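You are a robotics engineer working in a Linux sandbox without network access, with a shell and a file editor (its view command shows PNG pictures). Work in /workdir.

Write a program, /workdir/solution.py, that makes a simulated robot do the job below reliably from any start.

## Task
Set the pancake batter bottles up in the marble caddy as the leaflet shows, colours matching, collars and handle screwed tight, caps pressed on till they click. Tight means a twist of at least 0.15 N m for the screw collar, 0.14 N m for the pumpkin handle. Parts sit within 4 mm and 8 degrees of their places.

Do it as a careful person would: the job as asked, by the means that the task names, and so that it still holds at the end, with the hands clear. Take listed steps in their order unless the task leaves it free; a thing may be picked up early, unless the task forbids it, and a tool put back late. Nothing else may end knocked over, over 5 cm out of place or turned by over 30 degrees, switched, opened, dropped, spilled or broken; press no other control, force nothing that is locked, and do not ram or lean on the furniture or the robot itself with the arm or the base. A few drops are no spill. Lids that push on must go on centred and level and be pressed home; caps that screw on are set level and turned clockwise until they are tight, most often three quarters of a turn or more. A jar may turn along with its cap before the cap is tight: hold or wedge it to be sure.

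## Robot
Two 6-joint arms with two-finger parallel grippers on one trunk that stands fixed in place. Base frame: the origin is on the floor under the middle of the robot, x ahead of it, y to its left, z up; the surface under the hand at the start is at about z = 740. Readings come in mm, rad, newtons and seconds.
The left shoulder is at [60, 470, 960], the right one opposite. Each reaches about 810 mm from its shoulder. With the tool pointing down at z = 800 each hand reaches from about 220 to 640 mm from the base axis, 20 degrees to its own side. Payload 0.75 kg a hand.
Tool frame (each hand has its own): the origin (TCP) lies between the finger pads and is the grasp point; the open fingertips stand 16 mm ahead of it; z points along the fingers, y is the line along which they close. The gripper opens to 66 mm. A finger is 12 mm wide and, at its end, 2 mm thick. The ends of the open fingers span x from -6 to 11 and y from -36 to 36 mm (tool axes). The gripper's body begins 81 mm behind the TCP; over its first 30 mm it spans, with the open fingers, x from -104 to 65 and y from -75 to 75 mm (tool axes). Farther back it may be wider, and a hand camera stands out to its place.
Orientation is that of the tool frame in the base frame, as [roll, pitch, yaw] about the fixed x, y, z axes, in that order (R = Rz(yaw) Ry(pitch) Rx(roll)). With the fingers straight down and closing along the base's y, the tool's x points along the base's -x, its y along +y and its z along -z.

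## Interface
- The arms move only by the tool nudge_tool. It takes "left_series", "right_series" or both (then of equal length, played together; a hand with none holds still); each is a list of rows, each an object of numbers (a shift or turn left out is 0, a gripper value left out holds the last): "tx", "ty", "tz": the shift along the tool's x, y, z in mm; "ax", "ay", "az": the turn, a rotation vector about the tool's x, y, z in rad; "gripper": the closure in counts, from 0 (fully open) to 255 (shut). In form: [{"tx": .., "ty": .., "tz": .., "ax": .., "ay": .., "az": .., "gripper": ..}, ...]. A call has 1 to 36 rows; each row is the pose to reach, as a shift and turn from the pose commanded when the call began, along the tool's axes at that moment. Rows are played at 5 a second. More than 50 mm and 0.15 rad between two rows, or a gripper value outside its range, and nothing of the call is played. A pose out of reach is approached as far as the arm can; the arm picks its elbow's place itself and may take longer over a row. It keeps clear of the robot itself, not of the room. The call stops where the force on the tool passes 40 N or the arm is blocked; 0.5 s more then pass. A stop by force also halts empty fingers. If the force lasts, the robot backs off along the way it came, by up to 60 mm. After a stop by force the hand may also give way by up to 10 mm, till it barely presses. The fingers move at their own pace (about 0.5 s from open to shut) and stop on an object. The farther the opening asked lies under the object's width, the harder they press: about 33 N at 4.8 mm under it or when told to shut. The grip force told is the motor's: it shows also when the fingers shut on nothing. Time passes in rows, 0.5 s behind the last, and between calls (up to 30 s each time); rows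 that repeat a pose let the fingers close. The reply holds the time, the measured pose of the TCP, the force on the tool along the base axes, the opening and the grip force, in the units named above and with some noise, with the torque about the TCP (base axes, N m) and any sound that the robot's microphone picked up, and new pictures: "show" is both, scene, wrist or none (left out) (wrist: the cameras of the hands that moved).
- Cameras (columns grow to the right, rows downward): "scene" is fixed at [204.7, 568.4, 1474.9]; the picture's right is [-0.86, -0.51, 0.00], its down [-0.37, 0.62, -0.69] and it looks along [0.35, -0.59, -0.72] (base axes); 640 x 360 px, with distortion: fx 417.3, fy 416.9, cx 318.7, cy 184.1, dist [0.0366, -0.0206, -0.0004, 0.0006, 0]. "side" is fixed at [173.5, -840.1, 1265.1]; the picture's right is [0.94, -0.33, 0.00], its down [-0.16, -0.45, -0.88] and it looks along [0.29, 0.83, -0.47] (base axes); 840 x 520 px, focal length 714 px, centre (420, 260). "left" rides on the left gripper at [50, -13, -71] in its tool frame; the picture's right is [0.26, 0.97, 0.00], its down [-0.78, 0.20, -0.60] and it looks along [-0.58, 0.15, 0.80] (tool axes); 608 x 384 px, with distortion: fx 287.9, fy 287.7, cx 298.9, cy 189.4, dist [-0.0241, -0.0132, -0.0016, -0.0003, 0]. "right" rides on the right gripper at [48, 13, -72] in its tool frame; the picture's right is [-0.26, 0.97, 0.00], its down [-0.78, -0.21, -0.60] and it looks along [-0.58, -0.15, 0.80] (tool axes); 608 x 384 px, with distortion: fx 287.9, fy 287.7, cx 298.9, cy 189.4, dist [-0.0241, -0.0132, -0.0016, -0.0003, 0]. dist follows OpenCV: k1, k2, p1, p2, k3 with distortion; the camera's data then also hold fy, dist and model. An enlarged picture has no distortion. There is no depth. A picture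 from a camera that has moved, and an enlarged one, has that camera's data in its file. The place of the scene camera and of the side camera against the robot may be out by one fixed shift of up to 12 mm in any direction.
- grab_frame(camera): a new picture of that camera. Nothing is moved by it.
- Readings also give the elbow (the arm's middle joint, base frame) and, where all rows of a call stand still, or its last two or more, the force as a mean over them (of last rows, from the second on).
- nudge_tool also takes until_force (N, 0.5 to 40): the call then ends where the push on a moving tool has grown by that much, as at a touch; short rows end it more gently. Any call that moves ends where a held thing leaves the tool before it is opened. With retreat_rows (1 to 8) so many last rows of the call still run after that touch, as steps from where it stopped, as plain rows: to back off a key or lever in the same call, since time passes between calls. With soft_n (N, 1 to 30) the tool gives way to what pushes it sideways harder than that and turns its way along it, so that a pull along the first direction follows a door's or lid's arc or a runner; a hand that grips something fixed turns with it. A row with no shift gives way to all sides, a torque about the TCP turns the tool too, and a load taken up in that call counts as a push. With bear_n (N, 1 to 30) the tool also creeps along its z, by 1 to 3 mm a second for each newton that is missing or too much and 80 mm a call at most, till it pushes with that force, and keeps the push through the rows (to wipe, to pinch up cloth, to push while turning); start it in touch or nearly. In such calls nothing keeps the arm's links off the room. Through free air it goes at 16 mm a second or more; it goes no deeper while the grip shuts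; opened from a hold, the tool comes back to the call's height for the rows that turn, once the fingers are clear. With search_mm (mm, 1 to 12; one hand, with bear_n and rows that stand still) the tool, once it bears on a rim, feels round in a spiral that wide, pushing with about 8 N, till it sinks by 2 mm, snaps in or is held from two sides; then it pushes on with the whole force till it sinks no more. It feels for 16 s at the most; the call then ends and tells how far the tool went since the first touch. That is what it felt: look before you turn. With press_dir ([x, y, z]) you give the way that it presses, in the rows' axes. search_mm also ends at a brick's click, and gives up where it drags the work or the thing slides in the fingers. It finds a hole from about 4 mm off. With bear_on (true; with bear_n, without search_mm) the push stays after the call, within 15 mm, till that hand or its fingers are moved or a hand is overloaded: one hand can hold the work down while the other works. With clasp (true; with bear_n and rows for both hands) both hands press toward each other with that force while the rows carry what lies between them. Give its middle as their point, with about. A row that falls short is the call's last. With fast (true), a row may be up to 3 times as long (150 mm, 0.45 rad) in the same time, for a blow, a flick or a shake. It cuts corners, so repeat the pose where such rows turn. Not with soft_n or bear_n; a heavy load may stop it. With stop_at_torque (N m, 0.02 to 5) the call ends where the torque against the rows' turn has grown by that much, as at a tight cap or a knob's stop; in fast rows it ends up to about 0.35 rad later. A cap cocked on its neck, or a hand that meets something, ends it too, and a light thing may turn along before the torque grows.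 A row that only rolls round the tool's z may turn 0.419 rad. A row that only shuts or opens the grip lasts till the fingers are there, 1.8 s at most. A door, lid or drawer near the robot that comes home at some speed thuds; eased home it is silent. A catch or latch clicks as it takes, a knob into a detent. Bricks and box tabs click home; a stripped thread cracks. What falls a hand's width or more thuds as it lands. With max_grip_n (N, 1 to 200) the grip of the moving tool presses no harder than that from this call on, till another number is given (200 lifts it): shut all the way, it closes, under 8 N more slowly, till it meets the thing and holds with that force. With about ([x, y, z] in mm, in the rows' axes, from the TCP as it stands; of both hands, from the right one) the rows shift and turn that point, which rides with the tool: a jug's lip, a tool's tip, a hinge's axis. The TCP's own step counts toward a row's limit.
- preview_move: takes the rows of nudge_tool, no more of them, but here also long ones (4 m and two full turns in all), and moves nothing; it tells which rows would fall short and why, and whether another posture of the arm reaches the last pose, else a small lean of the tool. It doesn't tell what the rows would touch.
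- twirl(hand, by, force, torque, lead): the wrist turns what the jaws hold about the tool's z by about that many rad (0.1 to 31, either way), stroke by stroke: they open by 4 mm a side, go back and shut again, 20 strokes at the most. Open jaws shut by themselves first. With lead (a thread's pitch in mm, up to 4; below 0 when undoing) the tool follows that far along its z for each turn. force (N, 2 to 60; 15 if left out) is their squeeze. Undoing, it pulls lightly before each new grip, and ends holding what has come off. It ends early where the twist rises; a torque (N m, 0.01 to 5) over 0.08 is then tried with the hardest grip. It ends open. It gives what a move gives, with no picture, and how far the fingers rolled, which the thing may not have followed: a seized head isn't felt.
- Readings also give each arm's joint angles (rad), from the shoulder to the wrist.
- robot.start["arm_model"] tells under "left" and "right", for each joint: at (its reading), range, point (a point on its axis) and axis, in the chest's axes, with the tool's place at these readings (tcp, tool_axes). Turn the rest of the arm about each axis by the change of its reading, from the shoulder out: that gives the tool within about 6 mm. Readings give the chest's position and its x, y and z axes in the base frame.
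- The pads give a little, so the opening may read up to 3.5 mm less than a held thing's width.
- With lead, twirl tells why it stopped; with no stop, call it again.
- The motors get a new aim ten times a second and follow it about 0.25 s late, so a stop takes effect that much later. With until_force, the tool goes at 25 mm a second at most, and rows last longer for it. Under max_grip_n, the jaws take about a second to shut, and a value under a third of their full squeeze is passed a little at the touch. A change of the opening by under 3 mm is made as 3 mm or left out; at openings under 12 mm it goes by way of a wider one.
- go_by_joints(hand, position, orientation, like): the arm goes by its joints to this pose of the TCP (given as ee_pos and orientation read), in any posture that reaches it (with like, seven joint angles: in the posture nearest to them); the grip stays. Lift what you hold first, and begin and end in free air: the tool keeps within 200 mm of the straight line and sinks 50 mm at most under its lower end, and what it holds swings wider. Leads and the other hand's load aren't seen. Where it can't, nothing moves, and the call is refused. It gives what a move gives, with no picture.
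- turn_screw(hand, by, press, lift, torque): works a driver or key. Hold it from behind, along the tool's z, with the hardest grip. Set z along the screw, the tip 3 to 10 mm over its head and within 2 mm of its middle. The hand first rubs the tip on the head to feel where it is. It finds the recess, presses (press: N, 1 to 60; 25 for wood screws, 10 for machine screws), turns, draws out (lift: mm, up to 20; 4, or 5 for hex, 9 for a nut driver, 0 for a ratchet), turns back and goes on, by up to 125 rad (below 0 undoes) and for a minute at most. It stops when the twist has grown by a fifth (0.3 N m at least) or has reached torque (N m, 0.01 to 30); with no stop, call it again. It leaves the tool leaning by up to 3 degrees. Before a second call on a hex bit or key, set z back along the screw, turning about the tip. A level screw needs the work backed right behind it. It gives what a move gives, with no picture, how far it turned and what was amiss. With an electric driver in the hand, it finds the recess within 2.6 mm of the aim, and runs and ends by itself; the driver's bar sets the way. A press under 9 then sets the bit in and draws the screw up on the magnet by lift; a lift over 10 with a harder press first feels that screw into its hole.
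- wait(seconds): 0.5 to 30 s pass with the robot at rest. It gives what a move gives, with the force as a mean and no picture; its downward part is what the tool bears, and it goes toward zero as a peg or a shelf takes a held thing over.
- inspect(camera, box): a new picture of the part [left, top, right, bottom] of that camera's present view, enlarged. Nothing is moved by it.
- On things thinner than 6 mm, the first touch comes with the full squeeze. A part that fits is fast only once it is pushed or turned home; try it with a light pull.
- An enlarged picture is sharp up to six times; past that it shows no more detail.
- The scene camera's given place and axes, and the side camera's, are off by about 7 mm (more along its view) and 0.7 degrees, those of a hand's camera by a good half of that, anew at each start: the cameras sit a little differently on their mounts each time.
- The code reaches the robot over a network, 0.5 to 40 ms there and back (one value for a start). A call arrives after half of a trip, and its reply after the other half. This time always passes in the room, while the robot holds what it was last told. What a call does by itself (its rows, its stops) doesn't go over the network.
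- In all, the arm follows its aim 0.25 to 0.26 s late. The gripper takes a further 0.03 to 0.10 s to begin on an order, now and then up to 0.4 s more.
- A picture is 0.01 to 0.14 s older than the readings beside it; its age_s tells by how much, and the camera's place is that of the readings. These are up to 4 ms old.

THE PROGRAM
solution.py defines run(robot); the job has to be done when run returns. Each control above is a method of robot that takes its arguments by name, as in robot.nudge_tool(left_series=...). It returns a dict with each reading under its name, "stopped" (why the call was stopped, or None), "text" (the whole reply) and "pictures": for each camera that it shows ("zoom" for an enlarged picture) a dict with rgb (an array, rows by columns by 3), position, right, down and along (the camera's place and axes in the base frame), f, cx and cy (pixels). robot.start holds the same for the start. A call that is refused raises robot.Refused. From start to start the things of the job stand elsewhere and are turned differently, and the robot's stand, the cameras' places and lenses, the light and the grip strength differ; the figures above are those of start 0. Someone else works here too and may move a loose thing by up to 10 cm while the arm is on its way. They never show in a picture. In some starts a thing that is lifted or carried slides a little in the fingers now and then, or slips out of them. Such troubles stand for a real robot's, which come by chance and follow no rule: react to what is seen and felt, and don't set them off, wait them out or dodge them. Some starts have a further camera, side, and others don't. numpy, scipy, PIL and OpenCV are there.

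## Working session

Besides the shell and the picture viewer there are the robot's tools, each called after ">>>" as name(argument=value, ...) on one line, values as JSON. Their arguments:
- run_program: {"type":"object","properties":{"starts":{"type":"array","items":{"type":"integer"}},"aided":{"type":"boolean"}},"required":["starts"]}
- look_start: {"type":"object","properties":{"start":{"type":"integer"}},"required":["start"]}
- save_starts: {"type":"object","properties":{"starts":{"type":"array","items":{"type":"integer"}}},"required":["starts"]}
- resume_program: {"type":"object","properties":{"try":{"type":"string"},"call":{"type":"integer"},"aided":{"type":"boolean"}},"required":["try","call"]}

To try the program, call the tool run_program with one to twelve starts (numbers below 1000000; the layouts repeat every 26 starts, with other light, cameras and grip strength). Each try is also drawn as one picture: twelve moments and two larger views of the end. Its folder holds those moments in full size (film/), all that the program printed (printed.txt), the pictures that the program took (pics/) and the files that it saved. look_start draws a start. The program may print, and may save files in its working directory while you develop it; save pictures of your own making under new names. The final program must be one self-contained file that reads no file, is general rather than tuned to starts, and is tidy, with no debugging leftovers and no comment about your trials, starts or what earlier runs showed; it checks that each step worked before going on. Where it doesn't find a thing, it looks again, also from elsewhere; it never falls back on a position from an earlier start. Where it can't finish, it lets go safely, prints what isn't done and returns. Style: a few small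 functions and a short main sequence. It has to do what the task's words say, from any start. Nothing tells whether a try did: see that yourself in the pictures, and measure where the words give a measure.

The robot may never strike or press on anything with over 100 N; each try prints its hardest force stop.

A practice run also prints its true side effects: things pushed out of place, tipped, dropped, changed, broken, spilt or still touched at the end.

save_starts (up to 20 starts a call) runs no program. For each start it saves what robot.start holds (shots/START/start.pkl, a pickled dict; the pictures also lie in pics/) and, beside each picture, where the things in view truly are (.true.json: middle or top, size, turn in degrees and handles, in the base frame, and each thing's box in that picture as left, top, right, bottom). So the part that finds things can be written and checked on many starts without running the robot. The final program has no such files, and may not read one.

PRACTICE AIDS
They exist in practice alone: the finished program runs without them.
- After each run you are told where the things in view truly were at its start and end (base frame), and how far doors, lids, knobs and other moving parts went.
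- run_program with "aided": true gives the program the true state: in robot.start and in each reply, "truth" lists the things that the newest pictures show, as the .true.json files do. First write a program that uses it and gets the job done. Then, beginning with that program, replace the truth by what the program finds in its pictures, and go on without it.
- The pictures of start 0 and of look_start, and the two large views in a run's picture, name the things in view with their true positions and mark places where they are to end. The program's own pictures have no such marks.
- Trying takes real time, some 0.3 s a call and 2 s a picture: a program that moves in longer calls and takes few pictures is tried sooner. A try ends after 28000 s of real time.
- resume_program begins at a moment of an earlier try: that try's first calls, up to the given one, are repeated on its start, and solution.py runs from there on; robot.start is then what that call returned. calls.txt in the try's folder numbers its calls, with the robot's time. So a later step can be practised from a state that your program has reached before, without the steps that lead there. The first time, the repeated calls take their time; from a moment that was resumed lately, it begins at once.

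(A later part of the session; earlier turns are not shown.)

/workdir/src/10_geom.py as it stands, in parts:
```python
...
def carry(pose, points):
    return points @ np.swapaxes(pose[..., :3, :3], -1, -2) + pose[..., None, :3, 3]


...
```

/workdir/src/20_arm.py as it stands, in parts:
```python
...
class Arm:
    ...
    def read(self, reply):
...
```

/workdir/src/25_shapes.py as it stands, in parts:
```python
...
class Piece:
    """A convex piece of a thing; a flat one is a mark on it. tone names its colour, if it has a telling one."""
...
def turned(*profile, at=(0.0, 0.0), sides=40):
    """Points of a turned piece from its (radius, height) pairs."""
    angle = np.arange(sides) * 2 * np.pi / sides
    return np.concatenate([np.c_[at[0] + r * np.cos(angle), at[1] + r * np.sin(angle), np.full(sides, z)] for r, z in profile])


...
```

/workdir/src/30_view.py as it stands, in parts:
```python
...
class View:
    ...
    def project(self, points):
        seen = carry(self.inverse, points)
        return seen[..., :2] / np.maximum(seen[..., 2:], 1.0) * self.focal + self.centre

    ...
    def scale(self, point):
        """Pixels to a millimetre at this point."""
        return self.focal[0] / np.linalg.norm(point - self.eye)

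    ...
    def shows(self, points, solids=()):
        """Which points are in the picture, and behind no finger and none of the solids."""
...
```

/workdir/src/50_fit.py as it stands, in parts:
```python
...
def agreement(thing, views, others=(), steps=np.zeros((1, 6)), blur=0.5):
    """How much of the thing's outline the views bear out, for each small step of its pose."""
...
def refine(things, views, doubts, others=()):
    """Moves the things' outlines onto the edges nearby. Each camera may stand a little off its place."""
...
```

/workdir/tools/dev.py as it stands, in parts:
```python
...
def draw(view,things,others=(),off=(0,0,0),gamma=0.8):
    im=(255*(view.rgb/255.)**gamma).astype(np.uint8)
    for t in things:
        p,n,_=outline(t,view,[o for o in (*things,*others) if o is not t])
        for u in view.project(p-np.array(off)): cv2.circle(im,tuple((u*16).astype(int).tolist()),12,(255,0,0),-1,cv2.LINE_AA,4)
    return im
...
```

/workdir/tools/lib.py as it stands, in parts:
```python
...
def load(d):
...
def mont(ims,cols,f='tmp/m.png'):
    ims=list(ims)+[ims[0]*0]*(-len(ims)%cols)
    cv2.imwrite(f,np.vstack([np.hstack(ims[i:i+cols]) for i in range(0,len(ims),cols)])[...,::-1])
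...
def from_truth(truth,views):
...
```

View /workdir/tmp/m.png

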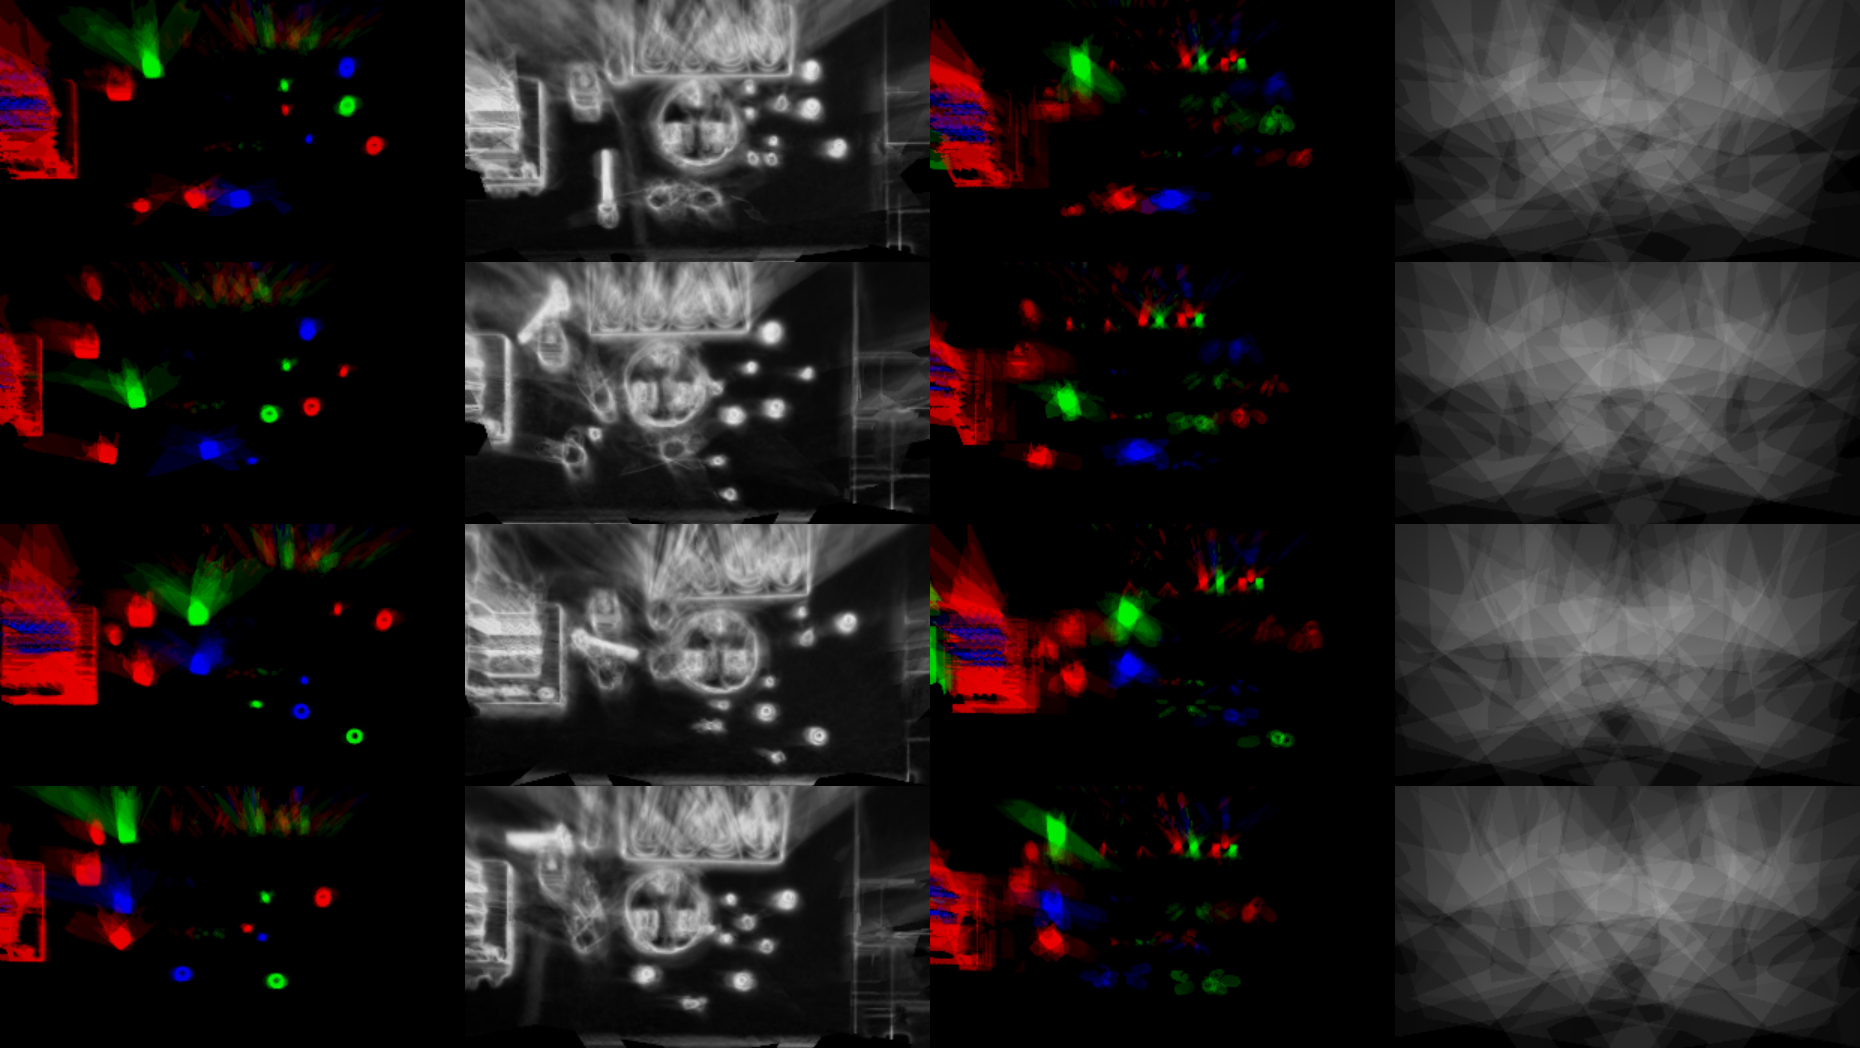

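```bash
cd /workdir && cat tools/off.py; cat > tmp/t11.py <<'E'
exec(open('/workdir/tools/off.py').read())
V,T,O,P=pickle.load(open('runs/016_start7/v014_handle.dat','rb')); t=T[0]
def pcs(r,c,h,rod):
    bulge=[(r*np.cos(a),c+h*np.sin(a)) for a in np.linspace(-1.25,1.25,9)]
    return [Piece(turned((rod,0),(rod,c-h*.9)),'dark'),Piece(turned(*bulge),'orange')]
best=[]
P0=t.pose
for r in(19.5,20,20.5,21):
  for h in(16,17,18,19):
    for rod in (6.5,7):
        t.pose=P0; t.pieces=pcs(r,150,h,rod); refine([t],V,[[2,2,2,.02,.02,1e-4]]); best.append((agreement(t,V,blur=.3)[0],r,h,rod,t.pose))
best.sort(key=lambda b:-b[0]); print([b[:4] for b in best[:5]])
_,r,h,rod,t.pose=best[0]; t.pieces=pcs(r,150,h,rod); print(t.pose, carry(t.pose,np.array([[0,0,150.]])))
ims=[cv2.resize(draw(v,[t]),None,fx=1.5,fy=1.5,interpolation=cv2.INTER_CUBIC) for v in V]
cv2.imwrite('tmp/m.png',np.hstack(ims)[...,::-1])
E
python tmp/t11.py
```

```text
import glob,json,sys
exec(''.join(open(f).read() for f in sorted(glob.glob('/workdir/src/[1-9]*.py'))+['/workdir/tools/dev.py']))
log=print
class R: start=None; Refused=Exception
def state(path): return restore(R(),path)[0]
def pic(path):
    j=json.load(open(path+'.json')); j['rgb']=cv2.imread(path+'.png')[...,::-1].copy(); return j
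def mont(ims,cols,f='/workdir/tmp/m.png'):
    ims=list(ims)+[ims[0]*0]*(-len(ims)%cols)
    cv2.imwrite(f,np.vstack([np.hstack(ims[i:i+cols]) for i in range(0,len(ims),cols)])[...,::-1])
D6=np.array([1,1,1,57.3,57.3,57.3])
[(np.float64(0.6600631747477265), 20.5, 18, 7), (np.float64(0.6549167418772348), 21, 17, 7), (np.float64(0.6467422438238805), 21, 18, 7), (np.float64(0.6177968643617961), 21, 16, 7), (np.float64(0.6154366518884056), 20.5, 19, 7)]
[[  0.01   1.     0.02 387.1 ]
 [ -0.08   0.02  -1.   242.32]
 [ -1.     0.01   0.08 748.19]
 [  0.     0.     0.     1.  ]] [[389.37  92.87 760.83]]
```

View /workdir/tmp/m.png

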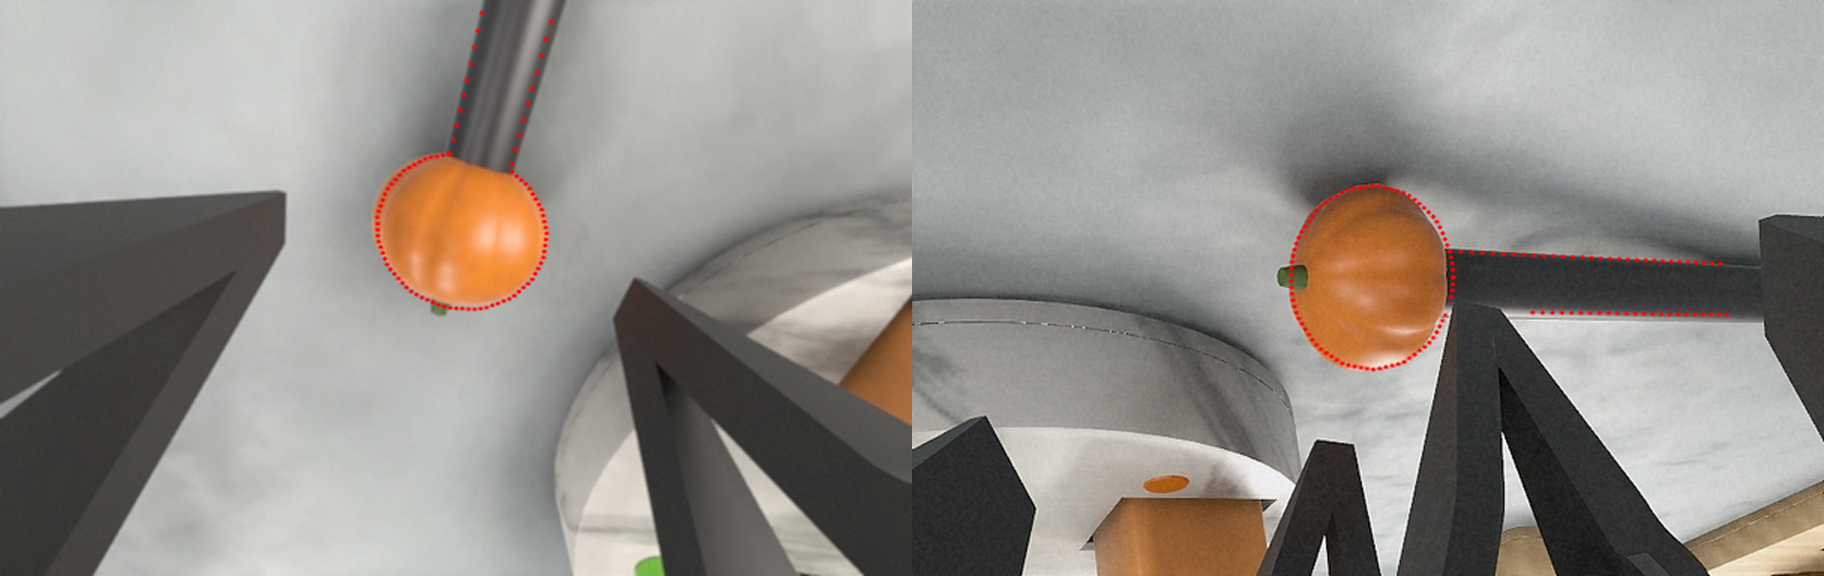

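```bash
cd /workdir && cat > tmp/t11.py <<'E'
exec(open('/workdir/tools/lib.py').read())
def pcs(r,c,h,rod):
    bulge=[(r*np.cos(a),c+h*np.sin(a)) for a in np.linspace(-1.25,1.25,9)]
    return [Piece(turned((rod,0),(rod,c-h*.9)),'dark'),Piece(turned(*bulge),'orange')]
S=[]
for s in (0,4,7,3):
    arms,views,zs,truth=load(f'runs/010_start{s}'); T=from_truth(truth,views); t=[x for x in T if x.kind=='handle'][0]; refine([t],views,[[5,5,5,.1,.1,1e-4]]); S.append((t,views,t.pose,[x for x in T if x is not t]))
x=[21,152,18,8.5]
def score(x):
    r=[]
    for t,V,P,O in S:
        t.pose=P; t.pieces=pcs(*x); refine([t],V,[[3,3,3,.03,.03,1e-4]],O); r.append(agreement(t,V,O,blur=.3)[0])
    return np.array(r)
for i,vals in((3,(7.5,8,8.5,9,9.5)),(1,(148,150,152,154,156)),(0,(20,20.5,21,21.5)),(2,(16,17,18,19))):
    R_=[]
    for v in vals: y=list(x); y[i]=v; R_.append(score(y)); print(y,R_[-1],R_[-1].mean().round(3))
    x[i]=vals[np.argmax(np.mean(R_,1))]
score(x); ims=[]
for t,V,P,O in S:
    c=carry(t.pose,np.array([[0,0,80.]]))[0]
    for v in sorted([v for v in V if v.shows(carry(t.pose,np.array([[0,0,0.],[0,0,170]]))).all()],key=lambda v:-v.scale(c))[:2]:
        u=(v.project(c[None])[0]*2).astype(int)+400; ims.append(np.pad(draw(v,[t],O,up=2),((400,400),(400,400),(0,0)))[u[1]-230:u[1]+230,u[0]-230:u[0]+230])
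mont(ims,4)
E
python tmp/t11.py
```

```text
[21, 152, 18, 7.5] [0.97 0.7  0.91 0.76] 0.836
[21, 152, 18, 8] [0.98 0.68 0.95 0.7 ] 0.826
[21, 152, 18, 8.5] [0.97 0.94 0.91 0.67] 0.873
[21, 152, 18, 9] [0.95 0.89 0.86 0.63] 0.834
[21, 152, 18, 9.5] [0.93 0.8  0.78 0.58] 0.771
[21, 148, 18, 8.5] [0.96 0.9  0.85 0.64] 0.838
[21, 150, 18, 8.5] [0.96 0.92 0.88 0.66] 0.857
[21, 152, 18, 8.5] [0.97 0.94 0.91 0.67] 0.873
[21, 154, 18, 8.5] [0.97 0.93 0.91 0.68] 0.871
[21, 156, 18, 8.5] [0.93 0.88 0.82 0.69] 0.831
[20, 152, 18, 8.5] [0.97 0.94 0.92 0.66] 0.873
[20.5, 152, 18, 8.5] [0.97 0.94 0.92 0.67] 0.875
[21, 152, 18, 8.5] [0.97 0.94 0.91 0.67] 0.873
[21.5, 152, 18, 8.5] [0.96 0.93 0.9  0.67] 0.866
[20.5, 152, 16, 8.5] [0.96 0.93 0.89 0.66] 0.86
[20.5, 152, 17, 8.5] [0.96 0.94 0.92 0.66] 0.871
[20.5, 152, 18, 8.5] [0.97 0.94 0.92 0.67] 0.875
[20.5, 152, 19, 8.5] [0.96 0.94 0.9  0.65] 0.862
```

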